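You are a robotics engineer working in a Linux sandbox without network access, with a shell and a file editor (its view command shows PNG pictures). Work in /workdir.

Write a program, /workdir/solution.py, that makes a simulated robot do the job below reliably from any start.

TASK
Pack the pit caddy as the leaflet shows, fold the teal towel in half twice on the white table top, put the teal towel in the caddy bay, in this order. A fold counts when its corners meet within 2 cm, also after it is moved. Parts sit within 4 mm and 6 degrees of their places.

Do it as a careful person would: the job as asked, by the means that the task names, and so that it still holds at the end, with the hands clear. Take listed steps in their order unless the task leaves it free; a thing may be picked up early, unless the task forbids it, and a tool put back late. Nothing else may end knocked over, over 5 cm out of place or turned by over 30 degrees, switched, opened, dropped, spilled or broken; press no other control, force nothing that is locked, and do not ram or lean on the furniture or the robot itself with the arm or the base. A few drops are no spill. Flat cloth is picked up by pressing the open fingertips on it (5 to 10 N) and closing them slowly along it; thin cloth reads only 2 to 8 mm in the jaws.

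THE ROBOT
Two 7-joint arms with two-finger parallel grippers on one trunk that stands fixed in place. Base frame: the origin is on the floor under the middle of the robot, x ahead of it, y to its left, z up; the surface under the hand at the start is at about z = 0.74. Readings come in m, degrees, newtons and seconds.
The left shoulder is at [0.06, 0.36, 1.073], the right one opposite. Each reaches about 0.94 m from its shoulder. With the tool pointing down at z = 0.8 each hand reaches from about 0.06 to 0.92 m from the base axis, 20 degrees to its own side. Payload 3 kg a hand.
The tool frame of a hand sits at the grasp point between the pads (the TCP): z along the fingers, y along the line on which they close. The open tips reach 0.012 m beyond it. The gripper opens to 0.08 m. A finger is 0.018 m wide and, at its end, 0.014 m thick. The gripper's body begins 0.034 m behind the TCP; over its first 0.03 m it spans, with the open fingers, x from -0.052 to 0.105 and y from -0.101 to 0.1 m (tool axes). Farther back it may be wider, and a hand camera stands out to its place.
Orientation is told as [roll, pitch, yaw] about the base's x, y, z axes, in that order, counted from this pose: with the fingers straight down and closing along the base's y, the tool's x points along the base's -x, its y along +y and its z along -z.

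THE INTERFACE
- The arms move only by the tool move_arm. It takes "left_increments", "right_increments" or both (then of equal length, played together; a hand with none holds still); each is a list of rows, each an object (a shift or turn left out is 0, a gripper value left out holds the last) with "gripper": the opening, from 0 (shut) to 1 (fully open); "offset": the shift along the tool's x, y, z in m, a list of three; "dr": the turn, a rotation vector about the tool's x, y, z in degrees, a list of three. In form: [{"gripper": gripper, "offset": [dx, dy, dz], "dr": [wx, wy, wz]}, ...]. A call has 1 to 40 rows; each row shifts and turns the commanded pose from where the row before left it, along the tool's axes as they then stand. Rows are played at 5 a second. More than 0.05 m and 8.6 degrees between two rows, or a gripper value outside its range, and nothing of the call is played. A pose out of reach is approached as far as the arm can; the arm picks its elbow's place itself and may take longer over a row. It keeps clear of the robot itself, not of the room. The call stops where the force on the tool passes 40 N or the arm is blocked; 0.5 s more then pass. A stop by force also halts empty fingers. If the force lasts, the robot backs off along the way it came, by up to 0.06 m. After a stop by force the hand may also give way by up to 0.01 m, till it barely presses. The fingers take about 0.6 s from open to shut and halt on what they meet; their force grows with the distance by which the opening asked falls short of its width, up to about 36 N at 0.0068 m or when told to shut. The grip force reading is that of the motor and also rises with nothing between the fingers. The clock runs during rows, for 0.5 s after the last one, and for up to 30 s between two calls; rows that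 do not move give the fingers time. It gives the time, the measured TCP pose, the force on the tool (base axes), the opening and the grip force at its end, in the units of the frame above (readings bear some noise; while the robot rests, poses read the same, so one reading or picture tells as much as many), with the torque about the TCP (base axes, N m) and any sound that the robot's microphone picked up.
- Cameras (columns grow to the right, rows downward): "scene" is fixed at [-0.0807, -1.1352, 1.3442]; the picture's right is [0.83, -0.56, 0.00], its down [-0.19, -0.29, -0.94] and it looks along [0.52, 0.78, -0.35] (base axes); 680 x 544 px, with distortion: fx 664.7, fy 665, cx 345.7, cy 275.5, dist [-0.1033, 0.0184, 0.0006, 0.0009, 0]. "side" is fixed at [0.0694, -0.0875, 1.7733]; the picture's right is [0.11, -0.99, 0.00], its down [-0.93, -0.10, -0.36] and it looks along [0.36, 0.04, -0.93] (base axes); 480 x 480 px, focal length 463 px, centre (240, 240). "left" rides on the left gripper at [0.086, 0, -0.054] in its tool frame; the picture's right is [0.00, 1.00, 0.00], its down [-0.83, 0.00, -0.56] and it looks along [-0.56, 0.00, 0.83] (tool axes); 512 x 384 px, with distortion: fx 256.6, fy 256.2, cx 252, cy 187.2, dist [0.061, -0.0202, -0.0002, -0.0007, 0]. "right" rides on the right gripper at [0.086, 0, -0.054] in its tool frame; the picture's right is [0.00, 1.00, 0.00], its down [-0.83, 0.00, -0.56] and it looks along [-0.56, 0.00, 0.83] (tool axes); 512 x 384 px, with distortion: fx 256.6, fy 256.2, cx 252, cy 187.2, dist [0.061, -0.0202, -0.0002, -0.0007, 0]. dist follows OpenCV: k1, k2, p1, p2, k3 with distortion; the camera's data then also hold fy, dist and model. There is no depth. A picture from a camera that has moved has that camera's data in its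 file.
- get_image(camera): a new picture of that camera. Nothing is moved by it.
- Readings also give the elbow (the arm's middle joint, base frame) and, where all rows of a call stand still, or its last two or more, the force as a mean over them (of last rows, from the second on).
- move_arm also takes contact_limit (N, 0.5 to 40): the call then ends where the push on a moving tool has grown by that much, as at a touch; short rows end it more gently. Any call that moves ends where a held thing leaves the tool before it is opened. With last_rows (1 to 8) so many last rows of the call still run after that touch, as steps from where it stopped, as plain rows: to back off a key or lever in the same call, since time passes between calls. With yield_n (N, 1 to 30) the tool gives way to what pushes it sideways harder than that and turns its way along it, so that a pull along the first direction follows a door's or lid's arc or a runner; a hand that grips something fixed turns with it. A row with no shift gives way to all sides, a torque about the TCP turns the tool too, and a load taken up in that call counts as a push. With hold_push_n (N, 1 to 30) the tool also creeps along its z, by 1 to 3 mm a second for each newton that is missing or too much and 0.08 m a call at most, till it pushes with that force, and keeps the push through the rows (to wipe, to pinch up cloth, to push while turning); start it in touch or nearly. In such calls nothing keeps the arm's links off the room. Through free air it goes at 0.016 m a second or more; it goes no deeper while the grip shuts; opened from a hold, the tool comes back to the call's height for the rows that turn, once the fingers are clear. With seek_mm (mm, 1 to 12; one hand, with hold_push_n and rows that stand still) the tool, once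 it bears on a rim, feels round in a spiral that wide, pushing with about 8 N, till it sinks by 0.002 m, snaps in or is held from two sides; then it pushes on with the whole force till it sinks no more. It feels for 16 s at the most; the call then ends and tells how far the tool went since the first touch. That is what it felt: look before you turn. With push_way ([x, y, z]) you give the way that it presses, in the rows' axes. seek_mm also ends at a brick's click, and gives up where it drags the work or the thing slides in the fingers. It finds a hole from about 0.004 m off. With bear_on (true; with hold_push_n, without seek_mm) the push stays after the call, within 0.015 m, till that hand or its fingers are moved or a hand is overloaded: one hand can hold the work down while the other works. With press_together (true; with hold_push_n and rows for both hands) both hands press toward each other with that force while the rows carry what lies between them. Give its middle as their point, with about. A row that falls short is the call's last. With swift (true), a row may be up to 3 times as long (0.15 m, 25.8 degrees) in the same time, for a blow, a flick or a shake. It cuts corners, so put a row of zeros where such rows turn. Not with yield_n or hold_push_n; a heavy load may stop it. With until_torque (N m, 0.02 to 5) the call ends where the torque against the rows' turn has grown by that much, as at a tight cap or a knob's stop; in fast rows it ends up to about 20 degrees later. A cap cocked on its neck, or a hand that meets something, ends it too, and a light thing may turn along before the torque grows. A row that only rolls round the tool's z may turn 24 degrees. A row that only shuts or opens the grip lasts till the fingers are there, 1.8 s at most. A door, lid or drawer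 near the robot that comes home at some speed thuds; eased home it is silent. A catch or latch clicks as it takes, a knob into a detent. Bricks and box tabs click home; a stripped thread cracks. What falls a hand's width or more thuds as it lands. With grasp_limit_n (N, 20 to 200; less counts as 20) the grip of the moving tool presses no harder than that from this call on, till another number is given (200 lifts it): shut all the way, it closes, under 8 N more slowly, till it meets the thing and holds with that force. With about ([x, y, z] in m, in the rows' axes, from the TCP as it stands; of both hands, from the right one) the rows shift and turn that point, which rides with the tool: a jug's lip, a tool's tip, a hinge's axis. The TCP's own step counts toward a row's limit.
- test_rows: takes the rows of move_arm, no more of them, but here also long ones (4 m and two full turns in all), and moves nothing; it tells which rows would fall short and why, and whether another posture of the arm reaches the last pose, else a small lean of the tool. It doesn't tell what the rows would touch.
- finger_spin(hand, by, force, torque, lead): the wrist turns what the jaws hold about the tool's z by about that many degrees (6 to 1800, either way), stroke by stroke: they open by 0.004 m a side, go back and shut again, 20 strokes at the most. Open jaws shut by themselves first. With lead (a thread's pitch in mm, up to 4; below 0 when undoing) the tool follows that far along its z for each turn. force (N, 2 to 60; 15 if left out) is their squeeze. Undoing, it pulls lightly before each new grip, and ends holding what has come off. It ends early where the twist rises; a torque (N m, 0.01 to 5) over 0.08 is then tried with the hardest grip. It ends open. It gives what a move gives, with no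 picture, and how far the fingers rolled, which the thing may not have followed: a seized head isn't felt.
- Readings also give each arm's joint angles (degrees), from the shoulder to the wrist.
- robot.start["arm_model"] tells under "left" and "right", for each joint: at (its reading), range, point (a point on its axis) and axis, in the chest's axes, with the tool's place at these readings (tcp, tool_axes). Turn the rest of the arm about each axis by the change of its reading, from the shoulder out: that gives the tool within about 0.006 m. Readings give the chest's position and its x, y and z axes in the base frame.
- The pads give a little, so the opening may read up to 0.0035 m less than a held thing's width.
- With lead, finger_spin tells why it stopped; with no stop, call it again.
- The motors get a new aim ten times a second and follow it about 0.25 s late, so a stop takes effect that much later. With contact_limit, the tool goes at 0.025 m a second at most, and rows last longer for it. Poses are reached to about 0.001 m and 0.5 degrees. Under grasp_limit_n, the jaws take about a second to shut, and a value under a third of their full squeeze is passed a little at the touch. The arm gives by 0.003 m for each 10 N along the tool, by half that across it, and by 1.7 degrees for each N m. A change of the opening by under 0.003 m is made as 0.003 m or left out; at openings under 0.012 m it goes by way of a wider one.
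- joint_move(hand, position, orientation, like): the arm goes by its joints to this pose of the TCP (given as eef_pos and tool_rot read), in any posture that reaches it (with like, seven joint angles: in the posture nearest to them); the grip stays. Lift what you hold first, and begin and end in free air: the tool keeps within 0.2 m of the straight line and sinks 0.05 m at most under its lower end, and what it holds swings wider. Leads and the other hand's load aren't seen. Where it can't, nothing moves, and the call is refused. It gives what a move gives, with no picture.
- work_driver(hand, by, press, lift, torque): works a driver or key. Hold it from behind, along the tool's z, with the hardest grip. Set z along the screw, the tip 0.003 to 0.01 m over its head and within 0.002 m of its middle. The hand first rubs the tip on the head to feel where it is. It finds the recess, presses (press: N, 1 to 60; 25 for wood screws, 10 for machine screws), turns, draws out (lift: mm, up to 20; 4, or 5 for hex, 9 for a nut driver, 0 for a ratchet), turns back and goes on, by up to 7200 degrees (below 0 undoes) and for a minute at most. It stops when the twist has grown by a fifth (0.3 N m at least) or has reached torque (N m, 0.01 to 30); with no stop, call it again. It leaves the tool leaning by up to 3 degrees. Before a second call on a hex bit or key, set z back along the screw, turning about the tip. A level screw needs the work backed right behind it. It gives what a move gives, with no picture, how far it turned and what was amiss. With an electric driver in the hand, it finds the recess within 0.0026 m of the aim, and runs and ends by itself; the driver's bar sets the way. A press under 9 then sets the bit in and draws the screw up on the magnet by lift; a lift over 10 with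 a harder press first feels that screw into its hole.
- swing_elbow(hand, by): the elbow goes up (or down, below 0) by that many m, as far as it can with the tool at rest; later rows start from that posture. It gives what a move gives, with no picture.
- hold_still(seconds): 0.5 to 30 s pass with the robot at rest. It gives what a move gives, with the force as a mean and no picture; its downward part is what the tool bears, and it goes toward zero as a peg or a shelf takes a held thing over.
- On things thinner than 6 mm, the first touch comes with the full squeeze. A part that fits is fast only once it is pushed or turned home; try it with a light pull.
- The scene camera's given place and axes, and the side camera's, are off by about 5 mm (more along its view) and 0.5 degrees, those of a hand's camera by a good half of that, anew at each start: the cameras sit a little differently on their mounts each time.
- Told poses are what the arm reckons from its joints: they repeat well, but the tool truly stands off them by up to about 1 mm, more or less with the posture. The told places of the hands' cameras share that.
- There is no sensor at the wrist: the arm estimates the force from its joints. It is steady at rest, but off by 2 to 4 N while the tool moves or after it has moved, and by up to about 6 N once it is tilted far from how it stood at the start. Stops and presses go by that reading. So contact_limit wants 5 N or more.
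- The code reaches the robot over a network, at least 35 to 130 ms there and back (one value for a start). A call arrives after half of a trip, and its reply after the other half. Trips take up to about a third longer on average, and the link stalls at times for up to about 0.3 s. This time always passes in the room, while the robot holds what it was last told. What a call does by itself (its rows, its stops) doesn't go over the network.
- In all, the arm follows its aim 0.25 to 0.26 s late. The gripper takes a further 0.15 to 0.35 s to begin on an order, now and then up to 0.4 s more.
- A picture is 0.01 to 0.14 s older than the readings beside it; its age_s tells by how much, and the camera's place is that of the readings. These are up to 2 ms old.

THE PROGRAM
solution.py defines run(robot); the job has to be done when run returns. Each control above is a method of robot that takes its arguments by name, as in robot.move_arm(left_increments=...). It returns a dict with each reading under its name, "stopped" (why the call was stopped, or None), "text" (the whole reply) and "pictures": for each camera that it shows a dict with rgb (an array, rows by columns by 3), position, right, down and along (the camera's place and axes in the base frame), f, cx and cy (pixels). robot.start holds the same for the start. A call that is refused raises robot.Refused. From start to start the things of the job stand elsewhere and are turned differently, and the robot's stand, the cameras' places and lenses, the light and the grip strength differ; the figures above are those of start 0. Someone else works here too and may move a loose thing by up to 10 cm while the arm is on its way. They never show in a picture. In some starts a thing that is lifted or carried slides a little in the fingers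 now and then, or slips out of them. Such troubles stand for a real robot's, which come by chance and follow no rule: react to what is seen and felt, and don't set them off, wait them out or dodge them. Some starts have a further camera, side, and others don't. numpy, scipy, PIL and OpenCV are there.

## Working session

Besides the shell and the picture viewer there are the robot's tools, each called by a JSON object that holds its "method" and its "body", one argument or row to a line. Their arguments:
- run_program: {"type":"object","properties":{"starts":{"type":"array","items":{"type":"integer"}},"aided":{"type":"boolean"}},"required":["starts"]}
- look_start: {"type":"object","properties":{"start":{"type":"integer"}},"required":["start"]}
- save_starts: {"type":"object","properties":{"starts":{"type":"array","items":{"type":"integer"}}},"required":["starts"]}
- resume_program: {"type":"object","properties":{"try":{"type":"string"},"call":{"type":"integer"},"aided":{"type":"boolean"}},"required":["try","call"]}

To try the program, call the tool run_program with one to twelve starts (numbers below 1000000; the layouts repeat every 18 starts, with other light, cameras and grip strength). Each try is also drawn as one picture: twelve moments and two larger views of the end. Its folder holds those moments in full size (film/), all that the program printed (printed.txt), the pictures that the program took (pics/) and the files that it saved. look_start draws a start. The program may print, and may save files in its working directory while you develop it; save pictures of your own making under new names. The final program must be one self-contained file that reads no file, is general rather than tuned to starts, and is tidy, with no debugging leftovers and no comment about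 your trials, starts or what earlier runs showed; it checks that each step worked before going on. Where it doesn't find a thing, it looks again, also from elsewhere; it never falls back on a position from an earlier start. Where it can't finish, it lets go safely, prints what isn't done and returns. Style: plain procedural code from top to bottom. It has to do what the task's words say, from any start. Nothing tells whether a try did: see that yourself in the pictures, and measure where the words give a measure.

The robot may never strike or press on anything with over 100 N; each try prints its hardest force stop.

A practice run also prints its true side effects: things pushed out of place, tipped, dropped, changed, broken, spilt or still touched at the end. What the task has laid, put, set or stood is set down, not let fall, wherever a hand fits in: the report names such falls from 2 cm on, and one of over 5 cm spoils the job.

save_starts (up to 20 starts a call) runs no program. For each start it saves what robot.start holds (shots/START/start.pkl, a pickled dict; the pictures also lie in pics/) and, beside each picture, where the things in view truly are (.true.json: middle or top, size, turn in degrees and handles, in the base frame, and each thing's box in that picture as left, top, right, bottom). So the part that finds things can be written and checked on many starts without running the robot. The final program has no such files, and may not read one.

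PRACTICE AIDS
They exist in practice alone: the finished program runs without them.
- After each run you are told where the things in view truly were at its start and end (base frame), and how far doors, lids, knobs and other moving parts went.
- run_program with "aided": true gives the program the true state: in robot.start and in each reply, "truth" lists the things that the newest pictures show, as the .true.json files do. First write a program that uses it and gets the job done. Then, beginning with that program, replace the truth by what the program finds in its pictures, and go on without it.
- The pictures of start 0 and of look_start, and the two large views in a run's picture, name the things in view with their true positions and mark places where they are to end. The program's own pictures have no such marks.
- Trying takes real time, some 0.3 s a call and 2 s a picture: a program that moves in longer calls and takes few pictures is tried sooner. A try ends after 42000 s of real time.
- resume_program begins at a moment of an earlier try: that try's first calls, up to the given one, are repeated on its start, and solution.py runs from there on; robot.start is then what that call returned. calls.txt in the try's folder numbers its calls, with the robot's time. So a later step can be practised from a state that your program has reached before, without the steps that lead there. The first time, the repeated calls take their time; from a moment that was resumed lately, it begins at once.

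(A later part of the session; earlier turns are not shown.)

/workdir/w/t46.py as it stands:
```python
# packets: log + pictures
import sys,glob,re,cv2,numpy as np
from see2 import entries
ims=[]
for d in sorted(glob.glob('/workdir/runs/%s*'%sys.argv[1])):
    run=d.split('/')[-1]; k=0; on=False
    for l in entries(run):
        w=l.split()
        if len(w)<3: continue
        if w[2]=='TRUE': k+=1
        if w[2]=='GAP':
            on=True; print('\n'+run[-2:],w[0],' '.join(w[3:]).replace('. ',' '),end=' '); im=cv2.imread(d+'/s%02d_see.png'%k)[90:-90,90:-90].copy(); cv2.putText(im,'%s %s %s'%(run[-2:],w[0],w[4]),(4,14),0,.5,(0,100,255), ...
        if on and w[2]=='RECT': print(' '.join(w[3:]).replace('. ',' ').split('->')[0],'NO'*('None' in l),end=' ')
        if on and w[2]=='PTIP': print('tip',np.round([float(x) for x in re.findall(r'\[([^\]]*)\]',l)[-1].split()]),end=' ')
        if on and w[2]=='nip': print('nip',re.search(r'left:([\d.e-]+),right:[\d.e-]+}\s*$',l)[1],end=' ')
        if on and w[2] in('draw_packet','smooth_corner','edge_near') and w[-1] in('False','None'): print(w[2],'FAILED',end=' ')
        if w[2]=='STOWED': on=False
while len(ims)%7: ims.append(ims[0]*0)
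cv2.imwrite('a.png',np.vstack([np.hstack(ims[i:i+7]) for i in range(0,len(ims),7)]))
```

```bash
cd /workdir; cat src/i_towel.py
```

```text
# ---------------------------------------------------------------- handling the towel

NIP_OPENING, NIP_PUSH, FINGERTIP = 0.045, 5.5, np.array([0.018, 0.014, 0.012])
FLAP = 0.038  # A hem is scooped up with one fingertip beside it and the other one this far in.
NIP_PITCHES = (-15, 12)
MOST_ASKEW = 105  # The line between the hands may turn this far before the arms cross.


def fingertips_down(spot, yaw, pitch):
    """The poses at which the lowest line of the fingertips lies on the table, midway over the spot."""
    spot, yaw, pitch = np.asarray(spot, float), np.asarray(yaw, float), np.asarray(pitch, float)
    edge, (cos, sin) = np.sign(pitch) * FINGERTIP[0] / 2, np.moveaxis(direction(pitch), -1, 0)
    place = spot - direction(yaw) * (edge * cos - FINGERTIP[2] * sin)[..., None]
    height = state["table"] + FINGERTIP[2] * cos + edge * sin
    return np.stack(np.broadcast_arrays(place[..., 0], place[..., 1], height, 0.0, pitch, yaw), -1)


def abreast(goals, starts=None):
    """Ways to the goals on which two hands swing round each other, so that neither crosses the other's place."""
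    ways = {hand: segment((starts or state["aim"])[hand], goal, 5) for hand, goal in goals.items()}
    if len(goals) == 2:
        middles, gaps = (ways["left"] + ways["right"])[:, :2] / 2, (ways["left"] - ways["right"])[[0, -1], :2]
        halves = direction(90 + segment(*wrap(heading(gaps) - 90), 5)) * segment(*length(gaps), 5)[:, None] / 2
        for hand in goals:
            ways[hand][:, :2] = middles + SIDE[hand] * halves
    return {hand: way[1:] for hand, way in ways.items()}


def corner_nips(hand, corner, facing):
    """Poses for pinching a corner, with the hand facing about that way.

    A flat corner is scooped up from outside. Where the cloth lies in folds, the fingers close across
    the tip, so that they catch nothing else.
    """
    if corner["flat"]:
        closings = heading(corner["inward"]) + np.array([-44, 0, 44]) * (1 if corner["square"] else 0.6)
        spots = corner["tip"] + 0.017 * corner["inward"] + direction(closings) * (FLAP - NIP_OPENING / 2 - 0.012)
    else:
        closings = heading(corner["inward"]) + np.array([65, 90, 115])
        spots = np.tile(corner["tip"] + 0.026 * corner["inward"], (3, 1))
    yaws = wrist_yaw(hand, spots, facing + wrap(closings - 90 - facing, 180))[0]
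    return np.vstack([fingertips_down(spots, yaws, pitch) for pitch in NIP_PITCHES])


def cramped(hand, spots):
    """From 0 to 1, how near these spots are to the shoulder, where the arm presses less gently."""
    return ramp(length(spots[..., :2] - SHOULDERS[hand][:2]), 0.53, 0.35)


def can_nip(hand, pose):
    return pose[0] > state["front"] + 0.03 and length(pose[:2] - SHOULDERS[hand][:2]) > 0.34


def make_way(robot, hands):
    """Takes the other hand to its resting place if only one is to work."""
    if len(hands) == 1:
        hop(robot, {OTHER[hand]: rest_pose(OTHER[hand]) for hand in hands}, opening=0.08)


def free_hands(poses, cloud, opening=NIP_OPENING, margin=0.012):
    return all(clearance(raised(pose, 0.003), opening, cloud) > margin for pose in poses)


def nip(robot, poses, inward=None):
    """Presses the open fingertips on the cloth, pinches it up and takes them off the table.

    Given the way from a hem into the cloth, the inner finger stays put and the outer one goes the whole way.
    """
    def rise(by):
        move(robot, {hand: [raised(state["aim"][hand], by)] for hand in poses})

    def rows(hand):
        width = state["width"][hand]
        count = int(np.ceil(width / 0.005 - 0.1))
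        slide = 0 if inward is None else np.sign(tool_axes(poses[hand])[:2, 1] @ inward) * width / count / 2
        closing = [{"gripper": float(opening / 0.08), "offset": [0, float(slide), 0]}
                   for opening in np.linspace(width, 0, count + 1)[1:]]
        return [{}] * 3 + closing + [{}]

    if move(robot, {hand: [raised(pose, 0.03)] for hand, pose in poses.items()}, step=0.03):
        return False
    trust_readings(*poses)
    if move(robot, {hand: [raised(pose, 0.005)] for hand, pose in poses.items()}, contact_limit=8) == "out of reach":
        return False
    down = unit(sum(-UP @ tool_axes(pose) for pose in poses.values()))
    reply = robot.move_arm(**{hand + "_increments": rows(hand) for hand in poses},
                           hold_push_n=NIP_PUSH, push_way=down.tolist(), grasp_limit_n=200)
    note(reply, exact=poses)
    if reply["stopped"]:
        rise(0.002)
        note(robot.move_arm(**{hand + "_increments": [{"gripper": 0.0}] for hand in poses}))
    rise(0.006)
    return all(map(has_cloth, poses))


def has_cloth(hand, layers=1):
    """Whether at least so many layers of cloth lie between the fingers."""
    return {1: 0.0007, 3: 0.00255, 4: 0.003}[layers] < state["width"][hand] < 0.03


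def leave_cloth(robot, hands, opening=0.06):
    if hands:
        note(robot.move_arm(**{hand + "_increments": [{"gripper": opening / 0.08}] for hand in hands}))
        move(robot, {hand: [raised(state["aim"][hand], 0.06)] for hand in hands}, step=0.02)


def take_cloth(robot, poses, scoops):
    """Pinches the cloth with each hand at its pose; lets go again unless all of them get hold of it.

    A scooped hem that reads thick is only wedged between the fingers, and is taken anew.
    """
    for hand, pose in poses.items():
        for thickest in (0.007 if hand in scoops else 1, 1, 1):
            if nip(robot, {hand: pose}) and state["width"][hand] < thickest:
                break
            leave_cloth(robot, [hand], NIP_OPENING)
        else:
            leave_cloth(robot, list(poses))
            return False
    return True


def pair_merit(outline, first, second):
    """How much it promises to lift the towel by these two points of its outline.

    The ends of a side are best, those of a long one once the towel is fairly open. The ends of a
    diagonal lead nowhere, and neither does the same span over and over, unless it is a whole long side.
    """
    gap = length(second - first)
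    beside = (outline - first) @ left_of(unit(second - first))
    is_side = ramp(min(beside.max(), -beside.min()), 0.06, 0.015) * ramp(gap, 0.42, 0.395)
    diagonal = ramp(gap / length(outline[::5, None] - outline[::5]).max(), 0.85, 1)
    is_long = ramp(gap, 0.3, 0.365)
    repeats = sum(abs(gap - old) < 0.04 for old in state["spans"][-3:]) * (gap < TOWEL_LONG - 0.025)
    promise = is_side * (1 - 0.8 * diagonal) * (1 + 1.5 * is_long * ramp(area_of(outline), 0.06, 0.08))
    return (0.01 + 0.29 * ramp(area_of(outline), 0.09, 0.07) + promise) * 0.45 ** repeats * ramp(gap, 0.06, 0.2)


def inner_spots(outline):
    spots = lattice(*map(span, outline.min(axis=0), outline.max(axis=0), (0.025, 0.025)))
    return spots[[cv2.pointPolygonTest(np.float32(outline), spot, True) > 0.006 for spot in spots.tolist()]]


def ground_at(spot):
    """How far over the table cloth lies here."""
    return CADDY_FLOOR * (np.abs(caddy_spots(spot)) < CADDY_HALF).all()


def plan_lift(robot, outline, corners):
    """Chooses two corners to lift the towel by, or else one, or else any spot; returns each hand's corner and pose.

    A little chance is mixed in, so that a choice that leads nowhere isn't made over and over.
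    """
    plans, cloud = [], obstacles()
    corners = [(corner, corner["score"] * state["dice"].uniform(0.75, 1.25)) for corner in corners[:7]]
    for (left, left_score), (right, right_score) in permutations(corners, 2):
        gap = left["tip"] - right["tip"]
        if length(gap) > 0.17 and abs(wrap(heading(gap) - 90)) < MOST_ASKEW:
            facings, picks = {"left": heading(-gap), "right": heading(gap)}, dict(zip(HANDS, (left, right)))
            poses = {hand: corner_nips(hand, picks[hand], facings[hand])[order]
                     for hand, order in zip(HANDS, lattice(range(6), range(6)).T)}
            loads = effort({hand: np.stack([poses[hand], raised(poses[hand], 0.12)], 1) for hand in HANDS}, apart=0.12)
            square = sum(direction(2 * (poses[hand][:, 5] - facings[hand]))[:, 0] for hand in HANDS)
            ease = (0.66 + 0.17 * square) * (1 - 0.2 * sum(cramped(hand, poses[hand]) for hand in HANDS))
            merits = left_score * right_score * pair_merit(outline, left["tip"], right["tip"]) * ease
            plans += [(merits[k], loads[k], picks, {hand: poses[hand][k] for hand in HANDS}) for k in range(len(loads))]
    for hand, (corner, score), facing in product(HANDS, corners, (-90, 90)):
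        plans += [(0.012 * score, effort({hand: np.array([pose, raised(pose, 0.12)])}), {hand: corner}, {hand: pose})
                  for pose in corner_nips(hand, corner, facing)]
    for hand, spot, yaw, pitch in product(HANDS, inner_spots(outline), (-90, 0, 90), NIP_PITCHES):
        pose = raised(fingertips_down(spot, state["caddy"][2] + yaw, pitch), ground_at(spot))
        plans.append((1e-7 / length(spot - corners[0][0]["tip"]), effort({hand: pose[None]}), {}, {hand: pose}))
    tests = Counter()
    for _, load, picks, poses in sorted(plans, key=lambda plan: -plan[0] * (1 - 0.35 * plan[1])):
        handy = load < 1 and all(can_nip(hand, pose) for hand, pose in poses.items())
        sort = (bool(picks), *poses)
        if handy and tests[sort] < 12 and free_hands(poses.values(), cloud):
            tests[sort] += 1
            make_way(robot, poses)
            if can_approach(robot, poses):
                return picks, poses
    return {}, {}


def approach(poses, height=0.26):
    """The ways on which the hands, from high over the table, come to hover over these poses."""
    ways = abreast({hand: at_height(pose, height) for hand, pose in poses.items()})
    return {hand: np.array([*ways[hand], raised(pose, 0.12)]) for hand, pose in poses.items()}


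def can_approach(robot, poses, height=0.26):
    ways = approach(poses, height)
    return effort(ways) < 1.15 and in_reach(robot, {hand: [*ways[hand], raised(poses[hand], 0.003)] for hand in poses})


# Hanging cloth is laid along a course: how far the hands have travelled, and how high the fingertips are.
# A frame tells where: the place at which the hands' middle ends, the heading square to the line between
# the hands, and the lead, which is 1 if they travel along that heading and -1 if against it.

def travel(frames):
    return direction(frames[..., 2]) * frames[..., 3:]


def free_frames(headings, leads, depth, width):
    """The frames in which cloth of this size lands on the bare table, with a cost for lack of room."""
    x, y = state["walls"] - ROOM
    frames = lattice(span(x - 0.14, x + 0.31, 0.025), span(y - 0.66, y - 0.16, 0.025), headings, leads)
    rim = lattice(np.linspace(-depth, 0.04, 5), np.linspace(-width / 2, width / 2, 5))
    ahead = travel(frames)[:, None]
    room = room_at(frames[:, None, :2] + ahead * rim[:, :1] + left_of(ahead) * rim[:, 1:]).min(axis=1)
    return frames[room > 0.01], 4 * np.maximum(0.08 - room[room > 0.01], 0)


def lay_ways(frames, pitches, spacing, course):
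    ahead, ways = travel(frames)[:, None], {}
    for hand, pitch in pitches.items():
        spots = (frames[:, None, :2] + ahead * (course[:, :1] - course[-1, 0])
                 + left_of(direction(frames[:, 2:3])) * SIDE[hand] * spacing / 2)
        yaw = wrist_yaw(hand, frames, frames[:, 2] - 90 * SIDE[hand])[0]
        ways[hand] = fingertips_down(spots, yaw[:, None], pitch) + course[:, 1:] * np.eye(6)[2]
        ways[hand][..., :2] = spots
    return ways


def rate_lays(frames, costs, hands, spacing, course, tilts=(NIP_PITCHES, NIP_PITCHES), apart=0.09):
    """The frames that the arms can manage, each with its cost and the hands' ways."""
    lays = []
    for pitches in lattice(*tilts[:len(hands)]) if len(frames) else ():
        ways = lay_ways(frames, dict(zip(hands, pitches)), spacing, course)
        idle = {hand: np.broadcast_to(state["aim"][hand], (len(frames), len(course), 6)) for hand in HANDS}
        loads = effort({**idle, **ways}, apart)
        lays += [(costs[k] + max(loads[k], 0.3) - 0.002 * sum(pitches), frames[k],
                  {hand: ways[hand][k] for hand in ways}) for k in np.flatnonzero(loads < 1.1)]
    return lays


def reach_lay(robot, lays):
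    """Takes the hanging cloth to the start of the best lay that is free and in reach; returns the ways on, or None."""
    cloud, tried = obstacles(), []
    for _, frame, ways in sorted(lays, key=lambda lay: lay[0])[:1500]:
        if len(tried) > 14 or any(length((frame - other) * [1, 1, 0.003, 1]) < 0.04 for other in tried):
            continue
        if all(free_hands(way[:0:-1], cloud) for way in ways.values()):
            tried.append(frame)
            lead_in = abreast({hand: way[0] for hand, way in ways.items()})
            here = {hand: state["aim"][hand][None] for hand in ways}
            if (effort(lead_in) < max(effort(here), effort(ways), 0.95) + 0.2
                    and in_reach(robot, {hand: [*lead_in[hand], *way[1:]] for hand, way in ways.items()})):
                state.update(way=travel(frame), towel=frame[:2].copy())
                return None if move(robot, lead_in, step=0.02) else {hand: way[1:] for hand, way in ways.items()}
    return None


def give_up(robot):
    """Lowers whatever cloth the hands hold to the table and leaves it there."""
    hands = [hand for hand in HANDS if has_cloth(hand)]
    for height in np.arange(0.03, SAFE_HEIGHT, 0.03) if hands else ():
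        lowered = {hand: [at_height(state["aim"][hand], height)] for hand in hands}
        if all(free_hands(way, obstacles()) for way in lowered.values()):
            move(robot, lowered, step=0.02)
            state["towel"] = np.mean([state["aim"][hand][:2] for hand in hands], axis=0)
            break
    leave_cloth(robot, hands)
    state.update(folds=0, way=np.zeros(2))


def lift(robot, hands, height):
    """Lifts the cloth gently; False if a hand has lost it."""
    move(robot, {hand: [at_height(state["aim"][hand], height)] for hand in hands}, step=0.018)
    return all(has_cloth(hand) for hand in hands)


def pull_taut(robot, widest):
    """Moves the hands apart till the cloth between them is straight; returns their distance."""
    def apart(by, **options):
        way = np.r_[unit((state["aim"]["left"] - state["aim"]["right"])[:2]), 0, 0, 0, 0]
        move(robot, {hand: [state["aim"][hand] + way * SIDE[hand] * by / 2] for hand in HANDS}, **options)

    def spacing():
        return length((state["pose"]["left"] - state["pose"]["right"])[:2])

    apart(widest - spacing(), step=0.0035, contact_limit=5)
    apart(-0.008)
    return spacing()


def hang_out(robot, hands):
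    """Holds the towel up over the middle of the free table; returns the hands that still have it and their distance."""
    if not lift(robot, hands, 0.2 if len(hands) == 2 else 0.36):
        return go_on_alone(robot, hands)
    gap = length((state["aim"]["left"] - state["aim"]["right"])[:2])
    half, height = (gap / 2 - 0.005, 0.4) if len(hands) == 2 else (0.05, 0.48)
    middle = np.array([0.48, state["walls"][1] - ROOM[1] - 0.42, state["table"] + height, 0, -15, 0])
    move(robot, abreast({hand: middle + SIDE[hand] * np.array([0, half, 0, 0, 0, -90]) for hand in hands}), step=0.03)
    spacing = pull_taut(robot, 0.46) if len(hands) == 2 and all(map(has_cloth, hands)) else 0.0
    return (hands, spacing) if all(map(has_cloth, hands)) else go_on_alone(robot, hands)


def go_on_alone(robot, hands):
    """Takes a hand that has lost the towel out of the way, and hangs the towel from the other one."""
    for hand in filter(has_cloth, hands):
        make_way(robot, [hand])
        return hang_out(robot, [hand])
    return [], 0.0


def lift_towel(robot, outline, corners):
    """Lifts the towel by two corners, or else by one, and lets it hang.

    Returns the hands that hold it, their distance, and to which side of them the hem hangs out:
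    from -2 to 2, with 1 for each flat corner whose flap points ahead.
    """
    picks, poses = plan_lift(robot, outline, corners)
    scoops, state["folds"] = [hand for hand in picks if picks[hand]["flat"]], 0
    if not poses or move(robot, approach(poses), opening=NIP_OPENING) or not take_cloth(robot, poses, scoops):
        return [], 0.0, 0.0
    if len(picks) == 2:
        state["spans"].append(length(picks["left"]["tip"] - picks["right"]["tip"]))
    hands, spacing = hang_out(robot, list(poses))
    flaps = [-SIDE[hand] * np.sign(picks[hand]["inward"] @ direction(poses[hand][5] + 90)) * (1 if hand in scoops else 0.5)
             for hand in hands if picks]
    return hands, spacing, sum(flaps)


def pair_effort(first, second):
    """How hard it would be to pinch cloth at both of these places at once; from about 1 on it can't be done."""
    things, efforts = cKDTree(obstacles()), []
    for spots, pitches in product(((first, second), (second, first)), lattice(NIP_PITCHES, NIP_PITCHES)):
        poses = {hand: fingertips_down(spot, wrist_yaw(hand, spot, heading(other - spot))[0], pitch)[:, None]
                 for hand, spot, other, pitch in zip(HANDS, spots, spots[::-1], pitches)}
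        troubles = [effort(poses, apart=0.11), (np.abs(wrap(heading(spots[0] - spots[1]) - 90)) - 65) / (MOST_ASKEW - 65)]
        for hand, spot in zip(HANDS, spots):
            room = things.query(arm_points(hand, poses[hand])[:, 0, -3:], distance_upper_bound=0.1)[0].min(axis=1)
            troubles += [(0.1 - room) / 0.05, (0.07 - room_at(spot)) / 0.05, cramped(hand, spot)]
        efforts.append(np.max(troubles, axis=0) + 0.004 * sum(pitches - NIP_PITCHES[0]))
    return np.min(efforts, axis=0)


def flat_lays(hands, spacing, flaps, hang, share):
    """The ways of laying the hanging towel out, rated also by how well it can be taken next.

    Its lower end meets the table at a slant, so that it trails and isn't folded under.
    """
    release = 0.012 if abs(flaps) == 2 else 0.03
    course = np.array([[0, hang + 0.03], [0.08, hang - 0.02], [(hang + 0.05) * share, release]])
    headings = np.arange(-60, 61, 10) if spacing else np.arange(-180, 180, 15)
    frames, costs = free_frames(headings, [-1, 1], course[-1, 0] - 0.03, max(spacing + 0.05, 0.2))
    lays = rate_lays(frames, costs + 0.3 * flaps ** 2 * (frames[:, 3] * flaps < 0), hands, spacing, course)
    frames = np.reshape([frame for _, frame, _ in lays], (-1, 4))
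    held, back, aside = frames[:, :2], -hang * travel(frames), spacing / 2 * left_of(travel(frames))
    if spacing > TOWEL_SHORT:
        middle, end = (pair_effort(held + part * back + aside, held + part * back - aside) for part in (0.45, 1))
        later = np.maximum(middle, (middle + end) / 2)
    else:
        later = np.min([pair_effort(held + side * aside, held + side * aside + back) for side in (-1, 1)], axis=0)
    slack = (1 - share) * (14 if spacing > TOWEL_SHORT else 3)
    return [(cost + slack + 2 * max(load, 0.3), *rest) for (cost, *rest), load in zip(lays, later)]


def lay_flat(robot, hands, spacing, flaps):
    """Lays the hanging towel out on the table, at its full length if there is room."""
    hang = np.interp(spacing, [0, 0.1, 0.24, 0.35], [0.42, 0.36, 0.36, 0.24 if abs(flaps) == 2 else 0.255])
    for shares in ((1.0, 0.85), (0.6,)):
        ways = reach_lay(robot, [lay for share in shares for lay in flat_lays(hands, spacing, flaps, hang, share)])
        if ways and not move(robot, ways, step=0.014):
            state["towel"] -= state["way"] * hang / 2
            return leave_cloth(robot, hands)
    give_up(robot)
```

```bash
cd /workdir/w; python3 seq.py 102 2>&1 | cut -c1-400 | tail -40; python3 t46.py 102 2>&1 | cut -c1-220 | tail -50
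```

```text
102_start70 
102_start71 one 12 29 32 h F(4,14) Xr[4.0,4.7] giveup 18 26 33 one 29 28 33 13 27 23 27 33 32 h 30 h F(24,12) 37 h F(8,9) Xl[4.0,4.7] T26 | 13 33 h 27 h 32 h 30 h F
102_start72 one 39 45 35 h F(5,15) Xl[5.1,5.1] T19 T18 P18 B10 |
102_start73 31 28 30 27 39 22 34 one 44 25 20 31 29 28 28 one 24 38 45 23 31 27 28 h 28 33 h 27 32 h 31 h 34 h F
102_start74 one 20 21 one 36 34 h F(4,4) Xl[4.2,4.4] giveup 15 giveup one 29 39 42 27 35 28 34 h 30 h F(22,28) 36 36 34 35 35 h 31 h F(23,30) 35 l 38 35
102_start75 one 24 16 34 h F(7,11) Xl[3.2,4.2] T22 T13 B14 |
102_start76 one 42 23 35 40 23 42 22 30 31 32 h F(12,27) Xr[3.4,4.7] giveup 16 18 30 39 22 40 33 34 h 30 h 32 h 31 h 35 h 30 h 29 29 h 35 h F
102_start77 one one 33 h 23 33 24 32 26 30 20 28 23 30 25 31 27 one 34 40 22 35 l h 27 32 31 32 h 35 h 33 h F(43,13) 37
102_start78 25 15 27 34 h F(14,31) Xr[4.4,4.8] T23 T24 P21 B22 P22 | l l l l l l l l l l l l l l l l l l l l l l l l
102_start79 

71 1448 table 26 [ -8 5 1 9 5 1 3 -10 19 -4 -1 12.] [203 152 195 135.] 14.4  NO 
72 541 table 19 [-6 0 9 -5 5 4 -2 -3 3 12 -3 2.] [198 143 200 138.] 3.9   nip 0.0054 
72 560 table 18 [-5 1 9 -6 3 4 -1 -3 4 12 0 2.] [197 142 199 138.] 4.7   
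72 580 pat 18 [-5 1 8 -6 3 4 -1 -3 3 12 0 2.] nip 0.0041 
72 602 bay 10 [-2 1 14 -2 3 11 -0 -3 11 5 -2 8.] [199 144 206 138.] 3.6   
75 565 table 22 [-0 -6 1 -8 3 2 -5 4 1 14 -1 1.] [196 141 203 137.] 9.8   nip 0.0042 
75 581 table 13 [ 0 -6 1 -5 3 3 -2 3 1 7 -0 1.] [196 144 203 138.] 10   nip 0.0038 
75 607 bay 14 [ 7 -5 7 -5 3 7 -5 2 6 2 1 5.] [203 143 203 140.] 6.6   
78 647 table 23 [-4 -5 11 1 0 24 5 0 1 -2 5 7.] [202 139 198 138.] 3.5   nip 0.0036 
78 663 table 24 [-3 -5 12 4 3 25 3 -1 1 -4 3 8.] [199 141 197 137.] 3.3   
78 684 pat 21 [-2 -5 9 2 1 22 4 0 1 -4 3 6.] nip 0.0042 
78 701 bay 22 [-3 -4 14 2 1 27 4 -1 5 -3 3 11.] [203 143 202 138.] 3.8   
78 715 pat 22 [-3 -4 14 2 1 27 4 -1 5 -3 3 11.] 
```

```bash
cd /workdir/w; python3 seq.py 101 2>&1 | cut -c1-400 | tail -14; python3 seq.py 100 2>&1 | cut -c1-400 | tail -14;  python3 seq.py 097 2>&1 | cut -c1-400 | tail -14; cat dev.py | head -80; cat exp.py; cat e0.py | head -60
```

```text
101_start62 26 38 21 S++++ F(4,11) x! 36 35 35 36 34 S++++++++ 35 S++++++++++ 37 S++++ 34 S++++ 33 S+++ F(6,19) Xl[3.3,4.6] T21+ d! T19 | 13 30 38 41 19 S++++ 37 S+++++++ 37 S+++ 35 S++++ 36 S++++ 36 S+++ F
101_start63 27 25 S++++ l S++++ one 38 20 S++ 35 S+++ F(37,3) Xl[4.9,13.8] giveup one 19 22 S++++ 32 S++++ 35 S++++ 33 S++++++++ 34 S++++ 30 S++++ 33 S++++ 35 S++++ 35 h 34 S++++ 35 S+++ F(21,10) Xr[3.8,4.9] T19+ T14 B12+ B13 |
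101_start64 one 27 31 S++++ 31 31 20 16 S++++ F(77,7) Xr[0.0,44.9] giveup 35 S+++ 34 S++++ 35 S++++ 34 S++++ 35 S++++ 35 S++++ 35 S+++ F(13,4) Xl[0.0,44.9] giveup 36 45 18 S+++++ 33 S++++ F(1,12) Xr[0.0,44.9] giveup 37 40
101_start65 one 14 18 19 24 S++++ 32 S+++ 34 S++++ 35 S++++ F(2,12) Xl[3.0,4.2] T19+ T22 | 16 37 17 37 S++++ F(4,8) Xr[2.6,4.7] T18+ T17 | one 44 40 17 31 S++++ 30 S++++ F(9,17) Xr[2.3,3.2] T63 | 14 one
101_start66 one l 21 27 one 23 21 22 S++++ 31 S++++++++ 33 S++++ 34 S++++ 35 S++++ 34 h 29 S++++ 35 S+++++ 34 S++++++ 36 S++++ 36 S+++ F(4,7) Xl[4.9,4.6] T17+ T16 B13+ B14 |
101_start67 one 29 20 38 h 25 S++++++++ 36 S++++ 32 S++++ 33 S+++++++ 34 S++++ 35 S+++++ 34 S++++ 36 S+++++++ 31 S++++ 35 h 32 S++++ 26 h 32 S+++-+++ 34 S++++ F(24,20) Xl[3.5,4.8] T37+ T35 B63+ T24 | one one 40 one 33 35
101_start68 one 28 34 S++++ 35 S++++ F(43,40) Xr[0.0,80.0] giveup 37 38 S+++ F(19,11) Xr[3.1,79.4] giveup 35 37 32 S+++ 39 S+++ F(40,39) Xl[3.4,4.3] T55+ d! T59+ d! T60 | 14 30 S+++++ 27 S++++ 37 S++++ 38 S++++ 35 S++++ 37 S++++ 35 S++++++++ 35 S+++++++ 33
101_start69 34 30 32 32 43 39 17 38 S++++ 31 S++++ 37 h 32 S++++ 36 S+++ 35 S++++ 34 S++++++++++++ 30 h 37 S++++ 37 S++++ 33 S+++ F(9,9) Xl[3.0,4.3] T21 | 13 28 S++++++++ 33 S++++ 35 S++++ 26 S+++++-+ 36
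100_start52 24 h S?+++ one 31 18 34
097_start50 one 32 F giveup(228,226) 36 F(7,17) one 15 23 28 34 f! 35 32 f! 35 F(21,12) Xl[4.2,4.5] T17 T25 B22 | one 29 33 31 31 31 29 31 32
097_start51 35 34 F(7,3) Xl[3.2,4.8] T14 T8 B6 | one 19 31 36 33 F(32,52) 36 37 37 35 35 F(26,13) Xl[3.2,4.6] T41 | l 15 15 one one 20 30
097_start52 one l 33 21 31 32 30 32 37 34 F(5,10) Xr[4.5,4.2] T25 T21 B22 | one 30 29 f! 36 F(20,23) 37 35 36 40 33 31 36
097_start53 one one 41 37 39 23 34 F(9,5) Xl[3.2,4.3] giveup 25 27 33 F giveup(145,142) 36 F(22,9) Xl[4.1,4.6] T35 T20 B17 | one 42 31 16 45 21 32 17
097_start54 one 40 19 one 26 one 43 45 22 30 l 35 40 F(33,18) Xl[3.9,3.9] T46 | 13 one 30 21 37 35 33 F(30,14) Xl[3.3,4.5] giveup
097_start55 26 32 32 33 36 F(3,3) Xl[2.9,4.4] T18 T30 B34 | one 23 36 32 33 43 28 one 34 20 29 37 36 35 l 37 35
097_start56 one 28 35 F(4,5) Xl[3.4,7.0] T12 T11 B9 | one 27 21 34 F(6,31) Xl[3.7,11.8] T145 | 15 20 15 29 30 30 36 34 F(2,21) Xl[4.1,5.0] T30 T28 B27 |
097_start57 one 27 34 25 37 37 38 F(3,36) Xl[3.0,5.1] T28 T28 B26 | one 29 29 29 23 34 f! 35 32 f! 36 34 F(41,36) 36 35 34 35
097_start58 one one 30 F(6,21) Xl[2.9,4.6] T19 T17 B12 | one 23 39 17 31 F(9,9) Xl[4.4,6.6] T26 T19 B12 | one 30 33 40 35 F(8,27) Xl[2.9,4.6] T26 T31 B35 | one 27 39 21 28
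097_start59 one 34 28 32 F(6,17) Xl[4.6,4.1] T26 T22 B65 | one 31 31 26 27 27 33 32 33 34 34 34 34 40 32 35 31 31
097_start60 20 l l 32 27 27 27 34 F(14,4) x! 34 F(43,38) 38 F(43,49) 35 37 35 39 F(17,12) Xl[2.8,3.1] T69 | 16 38 20 31 29
097_start61 


# ---------------- DEV instrumentation (not part of the final program)
import pickle as _pk, time as _tm, traceback as _tb, sys as _sys
np.set_printoptions(suppress=True, precision=4, linewidth=250)
_D = {"n": 0, "depth": 0, "looks": 0}
def _fmt(x):
    if isinstance(x, dict):
        if "foot" in x: return "<%s %s %s z%s y%.0f%s>" % (x["colour"], x["kind"], (x["foot"]*1000).round(1), np.degrees(x["axes"][:2,2]).round(1), heading(x["axes"][:,0]), " s%.2f" % x["score"] if "score" in x else "")
        if "raw" in x: return "view%s" % x.get("id", "")
        if "spot" in x: return "seat(%s %s %.3f)" % (x["colour"], x["kind"], x["rest"])
        return "{" + ",".join("%s:%s" % (k, _fmt(v)) for k, v in x.items()) + "}"
    if isinstance(x, np.ndarray): return str(x.round(4)) if x.size < 13 else "arr%s" % (x.shape,)
    if isinstance(x, (list, tuple)): return "[" + ", ".join(map(_fmt, x[:12])) + "]"
    if isinstance(x, (float, np.floating)): return "%.4g" % x
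    if hasattr(x, "move_arm"): return ""
    return str(x)
def log(*a):
    with open("log.txt", "a") as f: f.write("%4d %6.1f %s%s\n" % (_D["n"], state.get("reply", {}).get("t", 0), " " * _D["depth"], " ".join(map(_fmt, a))))
def _wrap(name, args=True, pre=False, extra=None):
    f = globals().get(name)
    if f is None: return
    def g(*a, **k):
        if pre: log(">", name, *(a if args else ()))
        _D["depth"] += 1; t = _tm.process_time()
        try: r = f(*a, **k)
        finally: _D["depth"] -= 1
        log(name, *(a if args and not pre else ()), "->", r, *(extra() if extra else ()), "cpu%.1f" % (_tm.process_time() - t) if _tm.process_time() - t > 1 else "")
        return r
    globals()[name] = g
_look = look
def look(robot, hand):
    v = _look(robot, hand); _D["looks"] += 1; v["id"] = "%d%s" % (_D["n"], hand[0])
    p = _D["pic"]
    with open("looks%s.pkl" % (_D["looks"] // 100 or ""), "ab") as f:
        _pk.dump(dict(n=_D["n"], hand=hand, by=_sys._getframe(1).f_code.co_name, pic={k: x for k, x in p.items() if k != "rgb"}, png=cv2.imencode(".png", p["rgb"])[1], pose=v["pose"], width=state["width"][hand], mount=state["mount"].get(hand), truth=_D.get("truth"),
                      state={k: x for k, x in state.items() if k not in ("views", "reply", "heaps")}), f)
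    return v
class _Robot:
    def __init__(s, r): s.r = r; s.start = r.start; s.Refused = r.Refused
    def __getattr__(s, name):
        f = getattr(s.r, name)
        def g(**k):
            _D["n"] += 1
            try: r = f(**k)
            except s.Refused as e: log("REFUSED", name, str(e)[:200]); raise
            if "truth" in r: _D["truth"] = r["truth"]
            if name == "get_image": _D["pic"] = r["pictures"][k["camera"]]
            elif name in ("swing_elbow", "joint_move"): log("SWING" if name[0] == "s" else "UNWIND", _sys._getframe(1).f_code.co_name, k["hand"], state["reply"][k["hand"] + "_elbow"], r[k["hand"] + "_elbow"], np.round(state["reply"][k["hand"] + "_joint angles"]), np.round(r[k["hand"] + "_joint angles"]))
            elif name == "test_rows":
                if "fall short" in r["text"]: log("short:", r["text"][:130].replace("\n", " "))
            else:
                snd = [l for l in r["text"].splitlines() if "sound" in l.lower() or "heard" in l.lower()]
                extra = [l for l in r["text"].splitlines() if "out of reach" in l or (l.split(":")[0] not in r and not l.startswith(("chest", "left_", "right_", "t:")))]
                if "blocked" in str(r.get("stopped")): log("BLOCK", r["left_elbow"], r["right_elbow"], np.round(r["left_joint angles"]), np.round(r["right_joint angles"]))
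                if extra and not r.get("stopped"): log("TEXT", " | ".join(extra)[:400])
                if r.get("stopped") or snd or "contact_limit" in k or "hold_push_n" in k:
                    log("STOP" if r.get("stopped") else "move", str(r.get("stopped")).replace("the force on the tool changed by as much as was asked","touch")[:330], snd, *[(h[0], np.array(r[h + "_eef_pos"]), np.array(r[h + "_force"]), r[h + "_gripper_width"], *((np.array(r[h + "_torque"]), np.array(r[h + "_tool_rot"])) if "hold_push_n" in k else ())) for h in HANDS if h + "_increments" in k])
            return r
        return g
for _n in ("find_caddy", "find_leaflet", "find_mount", "nothing_moved", "in_reach"): _wrap(_n, args=False)
for _n in ("refit_caddy",): _wrap(_n)
for _n in ("check_grip", "set_jaws"): _wrap(_n)
_wrap("plan_transfer", args=False)
for _n in ("fill_seat", "pick_up", "insert", "shift", "set_down"): _wrap(_n, pre=True)
_wrap("survey", extra=lambda: (len(state["views"]), state["parts"]))
_pl = part_likeness
def part_likeness(views, part, *a, **k):
    r = _pl(views, part, *a, **k)
    if _sys._getframe(1).f_code.co_name in ("pick_up", "fill_seat") or (_sys._getframe(1).f_code.co_name == "nothing_moved" and r < 0.5): log("likeness", views, part, r)
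    return r
_run = run
def run(robot):
    try: _run(_Robot(robot))
    except Exception: log(_tb.format_exc()); print(_tb.format_exc()[-600:])
    log("END", [s["filled"] for s in state["seats"]]); _pk.dump({k: x for k, x in state.items() if k not in ("views", "reply")}, open("state.pkl", "wb"))
    print("calls", _D["n"], "looks", _D["looks"], "filled", sum(s["filled"] for s in state["seats"]))
for _n in ("plan_lift", "free_hems"): _wrap(_n, args=False)
_wrap("reach_lay", args=False, extra=lambda: (state["way"], state["aim"]["left"].round(2), state["aim"]["right"].round(2)))
_wrap("nip", extra=lambda: (state["width"],))


# ---------------- experiment harness: resume from a packed state
def _packed_state(robot):
    import glob as _g
    best = None
    for f in sorted(_g.glob("/workdir/ckpt/*.pkl")):
        s = _pk.load(open(f, "rb"))
        if s["_id"] == CKPT: best = s
    state.update(best); state.update(aim={}, folds=0, way=np.zeros(2), rounds=0, parts=[])
    note(robot.start)
    _D["truth"] = robot.start.get("truth")
def towel_truth():
    return [t for t in (_D.get("truth") or []) if "towel" in t["name"]]
def snap(robot, tag="", cams=("scene", "side")):
    for c in cams:
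        try: r = robot.get_image(camera=c)
        except Exception as e: continue
        _D["snaps"] = _D.get("snaps", 0) + 1
        cv2.imwrite("s%02d_%s_%s.png" % (_D["snaps"], tag, c), r["pictures"][c]["rgb"][:, :, ::-1])
    log("SNAP", tag)
def run(robot):
    r = _Robot(robot)
    try:
        _packed_state(r); experiment(r)
    except Exception: log(_tb.format_exc()); print(_tb.format_exc()[-600:])
    _pk.dump({k: x for k, x in state.items() if k not in ("views", "reply")}, open("state.pkl", "wb"))
def tpinch(robot, hand, xy, yaw, opening=0.04, pitch=0, push=7, n=8):
    pose = np.array([xy[0], xy[1], 0.74 + 0.012, 0, pitch, yaw], float)
    hop(robot, {hand: raised(pose, 0.12)}, opening=opening)
    go(robot, hand, raised(pose, 0.012), step=0.03)
    rows = [{}] * 3 + [{"gripper": opening / 0.08 * (1 - (k + 1) / n)} for k in range(n)] + [{}] * 2
    r = robot.move_arm(**{hand + "_increments": rows}, hold_push_n=push, push_way=(tool_axes(pose).T @ -UP).tolist(), grasp_limit_n=200)
    note(r, exact=(hand,))
def hsnap(robot, hand, tag):
    v = look(robot, hand); _D["snaps"] = _D.get("snaps", 0) + 1
    cv2.imwrite("s%02d_%s_%s.png" % (_D["snaps"], tag, hand), v["raw"][:, :, ::-1]); return v
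def own(robot, k=None):
    robot.get_image(camera="side")
    c = np.array(towel_truth()[0]["own_corners"]); return c if k is None else c[k]
def pair(x, z, y0, half, pitch=0):
    return {"left": np.r_[x, y0 + half, z, 0, pitch, -90], "right": np.r_[x, y0 - half, z, 0, pitch, 90]}
def both(robot, poses, **k):
    return move(robot, {h: [p[h] for p in poses] for h in HANDS}, **k)
def top(robot, tag="t", x=0.45, y=-0.24):
    hop(robot, {"left": np.r_[0.44, 0.3, 1.08, 0, 20, 0], "right": np.r_[x + .1, y, 1.12, 0, 34, 0]}, opening=0.08)
    hsnap(robot, "right", tag); snap(robot, tag, ("side",))
def stretch(robot, x, z, y0, h0, hmax=0.24):
    both(robot, [pair(x, z, y0, h0)], step=0.03)
    both(robot, [pair(x, z, y0, hmax)], step=0.005, contact_limit=5)
    return (state["pose"]["left"][1] - state["pose"]["right"][1]) / 2
def edge_pinch(robot, hand, c, other, inside, along=0.018, inward=0.02, w=0.05, **k):
    e = unit((other - c)[:2]); n = np.array([-e[1], e[0]]); n *= np.sign(n @ (inside - c)[:2])
    xy = c[:2] + along * e + inward * n
    tpinch(robot, hand, xy, wrist_yaw(hand, xy, heading(e))[0], w, n=10, **k)
def home(robot):
    for h in HANDS:
        hop(robot, {h: np.r_[0.5, 0.1 if h == "left" else -0.4, 1.05, 0, 0, -30 * SIDE[h]]})
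        note(robot.swing_elbow(hand=h, by=0.2))
def lean(p, deg):
    """fingers lean toward +x by deg"""
    return {h: pose_from(q[:3], turn(0, -deg) @ tool_axes(q)) for h, q in p.items()}
def pinch2(robot, hand, xy, inward, w, roll=0, push=7, n=10, pitch=0, flip=0):
    """inward: unit vector from the edge into the cloth; roll>0 lowers the outer finger"""
    yaw = wrist_yaw(hand, xy, heading(inward) - 90 + flip)[0]
    pose = np.array([xy[0], xy[1], 0.752, 0, pitch, yaw], float)
    ax = np.cross(np.r_[inward, 0], UP)
    pose = pose_from(pose[:3], Rotation.from_rotvec(ax * roll, degrees=True).as_matrix() @ tool_axes(pose)); pose[5] = yaw
    hop(robot, {hand: raised(pose, 0.05)}, opening=w)
    go(robot, hand, raised(pose, 0.008), step=0.02)
    rows = [{}] * 4 + [{"gripper": w / 0.08 * (1 - (k + 1) / n)} for k in range(n)] + [{}] * 2
    note(robot.move_arm(**{hand + "_increments": rows}, hold_push_n=push, push_way=(tool_axes(pose).T @ -UP).tolist(), grasp_limit_n=200), exact=(hand,))
    return pose
def unjam(robot):
    go(robot, "right", state["aim"]["right"] + [0.12, -0.1, 0.1, 0, 0, 0])
    hop(robot, {"left": rest_pose("left")})
    hop(robot, {"right": np.r_[0.55, -0.35, 1.0, 0, 0, 0]}); note(robot.swing_elbow(hand="right", by=0.2))
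def nip_rows(w, slide=0.0, n=10):
    return [{}] * 4 + [{"gripper": w / 0.08 * (1 - (k + 1) / n), "offset": [0, slide / n, 0]} for k in range(n)] + [{}] * 2
def nip_both(robot, poses, w=0.04, push=7):
    hop(robot, {h: raised(p, 0.10) for h, p in poses.items()}, opening=w)
    for h in poses: note(robot.swing_elbow(hand=h, by=0.2))
    move(robot, {h: [raised(p, 0.010)] for h, p in poses.items()}, step=0.03)
    for h, p in poses.items():
        note(robot.move_arm(**{h + "_increments": nip_rows(w)}, hold_push_n=push, push_way=(tool_axes(p).T @ -UP).tolist(), grasp_limit_n=200), exact=(h,))
def report(robot, tag):
    snap(robot, tag, ("side",)); c = np.array(towel_truth()[0]["own_corners"])
    log("DIST", tag, np.array([length(c[i] - c[j]) for i, j in ((0, 1), (1, 2), (2, 3), (3, 0), (0, 2), (1, 3))]))
def press_drag(robot, spots, way, push=4, step=0.008, pitch=-15):
    across = heading(spots["left"] - spots["right"]) - 90
    poses = {h: fingertips_down(spots[h], wrist_yaw(h, spots[h], across - 90 * SIDE[h])[0], pitch) for h in spots}
    stand_back(robot)
    move(robot, approach(poses), opening=0)
    move(robot, {h: [raised(p, 0.03)] for h, p in poses.items()})
    for h in poses: trust_readings(h)
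    move(robot, {h: [raised(p, 0.005)] for h, p in poses.items()})
    n = int(length(way) / step)
    rows = {h + "_increments": [{}] * 5 + [{"offset": (np.r_[way, 0] / n @ tool_axes(p)).tolist()}] * n for h, p in poses.items()}
    note(robot.move_arm(**rows, hold_push_n=push, push_way=(-UP @ tool_axes(poses["left"])).tolist()), exact=HANDS)
    move(robot, {h: [raised(state["aim"][h], 0.05)] for h in poses})
def two_nips(robot, spots, closing=None, pitch=-15):
    across = heading(spots["left"] - spots["right"]) - 90
    poses = {h: fingertips_down(spots[h], wrist_yaw(h, spots[h], across - 90 * SIDE[h])[0], pitch) for h in spots}
    stand_back(robot)
    move(robot, approach(poses), opening=NIP_OPENING)
    return [nip(robot, h, p) for h, p in poses.items()]
def fixed_lay(robot, x, y, lead, spacing, hang, hands=HANDS, head=0.0):
    w = lay_ways(np.array([[x, y, head, lead]]), {h: -15 for h in hands}, spacing, hang)
    lead_in = abreast({h: w[h][0][0] for h in w})
    return lay_down(robot, {h: np.vstack([lead_in[h], w[h][0][1:]]) for h in w})
def quick(robot, tag):
    """side camera plan view with true corners"""
    go_up = {h: [np.r_[0.42, (0.25 if h == "left" else -0.62), 1.05, state["aim"][h][3:]]] for h in HANDS}
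    stand_back(robot); move(robot, go_up)
    v = make_view(robot.get_image(camera="side")["pictures"]["side"]); c = truth_corners(); mid = c[:, :2].mean(0)
    lo, hi, res = mid - .26, mid + .26, .0012; im = plane_img(v, lo, hi, res)
    for k, p in enumerate(c): cv2.circle(im, (int((hi[1] - p[1]) / res), int((hi[0] - p[0]) / res)), 3, (255, 0, 255), 1)
    save_img(tag, im); log("TRUE", tag, c.ravel(), np.array([length(c[i] - c[j]) for i, j in ((0, 1), (1, 2), (2, 3), (3, 0), (0, 2), (1, 3))]).round(3))
    return c[:, :2]
def sweep_lay(robot, hands, way, hang, end=0.012):
    a = {h: state["aim"][h].copy() for h in hands}
    z0 = {h: fingertips_down(a[h][:2], a[h][5], a[h][4])[2] for h in hands}
    course = [(0, hang + 0.02), (0.8 * hang, 0.72 * hang), (1.5 * hang, end + 0.01), (1.5 * hang + 0.02, end)]
    return move(robot, {h: [np.r_[a[h][:2] + way * s, z0[h] + z, a[h][3:]] for s, z in course] for h in hands}, step=0.012)


def tc(robot):
    robot.get_image(camera="scene"); return truth_corners()
def gaps(robot, tag):
    c = tc(robot); w = state["way"]; f = lambda d: np.round(np.r_[d[:2] @ w, d[:2] @ left_of(w), d[2]] * 1000).astype(int)
    print(tag, _D["n"], "1-0", f(c[1] - c[0]), "2-3", f(c[2] - c[3]), "3-0", f(c[3] - c[0]), "z", np.round((c[:, 2] - .74) * 1000).astype(int), list(state["width"].values())); log("TC", tag, c.ravel(), state["aim"]); return c
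def pics(robot, tag, hands=HANDS):
    for h in hands: hsnap(robot, h, tag)
def slide_on(robot, h, spot, yaw, way, push=3, pitch=-15, opening=0, step=.003):
    p = fingertips_down(spot, wrist_yaw(h, spot, yaw)[0], pitch)
    move(robot, {h: [raised(p, .04)]}, opening=opening); trust_readings(h); move(robot, {h: [raised(p, .006)]})
    n = max(int(length(way) / step), 1)
    note(robot.move_arm(**{h + "_increments": [{}] * 5 + [{"offset": (np.r_[way, 0] / n @ tool_axes(p)).tolist()}] * n + [{}]}, hold_push_n=push, push_way=(-UP @ tool_axes(p)).tolist()), exact=[h])
    move(robot, {h: [raised(state["aim"][h], 0.05)]})
def scoop_at(h, edge, inward, yaw, W=.045, out=.007, roll=0, pitch=-15):
    yaw = wrist_yaw(h, edge, yaw)[0]
    pose = fingertips_down(edge + inward * (W / 2 - out), yaw, pitch)
    pose[2] += np.radians(abs(roll)) * (W / 2 + FINGERTIP[2]); pose[3] = roll * np.sign(direction(yaw + 90) @ inward)
    return pose
def rel(robot, tag, first, way=None):
    """corners relative to the ridge hand: along travel, toward the loop hand, up"""
    c = tc(robot); P = state["pose"]; a = unit((P[first] - P[OTHER[first]])[:2]); t = left_of(a) * _D.get("sgn", 1); d = c - P[OTHER[first]][:3]
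    q = np.round(np.c_[d[:, :2] @ t, d[:, :2] @ a, d[:, 2]] * 1000).astype(int)
    print("%-7s" % tag, _D["n"], *q, "g%.0f" % (1000 * length(c[:, None] - c).max()), list(state["width"].values())); return c
def crop(robot, tag, at, half=75):
    v = make_view(robot.get_image(camera="scene")["pictures"]["scene"]); u, w = project(v, np.array([at]))[0].astype(int)
    save_img(tag, cv2.resize(v["raw"][max(w - half, 0):w + half, max(u - half * 4 // 3, 0):u + half * 4 // 3, ::-1], (512, 384), interpolation=cv2.INTER_CUBIC))
def tab(robot, tag):
    loop, outward = _D["frame"]; c = tc(robot); d = c[:, :2] - loop; q = np.round(np.c_[d @ left_of(outward), d @ outward, c[:, 2] - .74] * 1000).astype(int)
    print("%-7s" % tag, _D["n"], *q, "len", q[0, 0] - q[3, 0], q[1, 0] - q[2, 0], list(state["width"].values())); return c
def cross_poses(first, m, n, outward, pitch=-15):
    return {first: fingertips_down(m, wrist_yaw(first, m, heading(-outward))[0], pitch), OTHER[first]: fingertips_down(n, wrist_yaw(OTHER[first], n, heading(outward))[0], pitch)}
def finish(robot, first, hang=.17):
    aims = state["aim"]; lift(robot, HANDS, hang + .05); rel(robot, "hang", first); pics(robot, "hang"); crop(robot, "hang", state["aim"][first][:3] - [0, 0, .08])
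    w = reach_lay(robot, packet_lays([[aims[hand][4]] for hand in HANDS], length((aims["left"] - aims["right"])[:2]))); rel(robot, "start", first)
    for k in ([0], [1, 2]):
        move(robot, {h: w[h][k] for h in HANDS}, step=.014); rel(robot, "sweep", first); crop(robot, "sweep", state["aim"][first][:3] - [0, .06, .04])
    leave_cloth(robot, HANDS); rel(robot, "left", first); pics(robot, "left")
def press_jaws(robot, hands, w0, w1, lead=3, push=NIP_PUSH, rate=.005):
    n = int(np.ceil(abs(w1 - w0) / rate - .1))
    rows = [{}] * lead + [{"gripper": float(w / .08)} for w in np.linspace(w0, w1, n + 1)[1:]] + [{}]
    down = unit(sum(-UP @ tool_axes(state["aim"][h]) for h in hands))
    r = robot.move_arm(**{h + "_increments": rows for h in hands}, hold_push_n=push, push_way=down.tolist(), grasp_limit_n=200); note(r, exact=hands); return r["stopped"]
def up(robot, by, hands=HANDS, **k): return move(robot, {h: [raised(state["aim"][h], by)] for h in hands}, **k)
def variant():
    k = int(open("/workdir/w/variant").read()); print("VARIANT", k); return k
def unpinch(robot, over=.008, to=.055, push=4):
    way = np.r_[state["way"], 0, 0, 0, 0]
    move(robot, {h: [state["aim"][h] - over * way - .008 * np.eye(6)[2]] for h in HANDS}, step=.005)
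    n = 7; rows = {}
    for h in HANDS:
        s = np.sign(tool_axes(state["aim"][h])[:2, 1] @ state["way"]); ws = np.linspace(.013, to, n)
        rows[h + "_increments"] = [{}] * 3 + [{"gripper": float(w / .08), "offset": [0, float(s * d / 2), 0]} for w, d in zip(ws, np.diff(np.r_[.002, ws]))]
    down = unit(sum(-UP @ tool_axes(state["aim"][h]) for h in HANDS))
    note(robot.move_arm(**rows, hold_push_n=push, push_way=down.tolist()), exact=HANDS); up(robot, .06, step=.02)
def flat_corners(o):
    c, stray = rectangle_of(o); s = length(np.roll(c, -1, 0) - c); log("FLAT", (s * 1000).round(), stray)
    return c if stray < .025 and np.abs(s - [TOWEL_LONG, TOWEL_SHORT] * 2).max() < .04 else None
def centre_lift(robot, o, W=.045, pitch=-15, less=.004):
```

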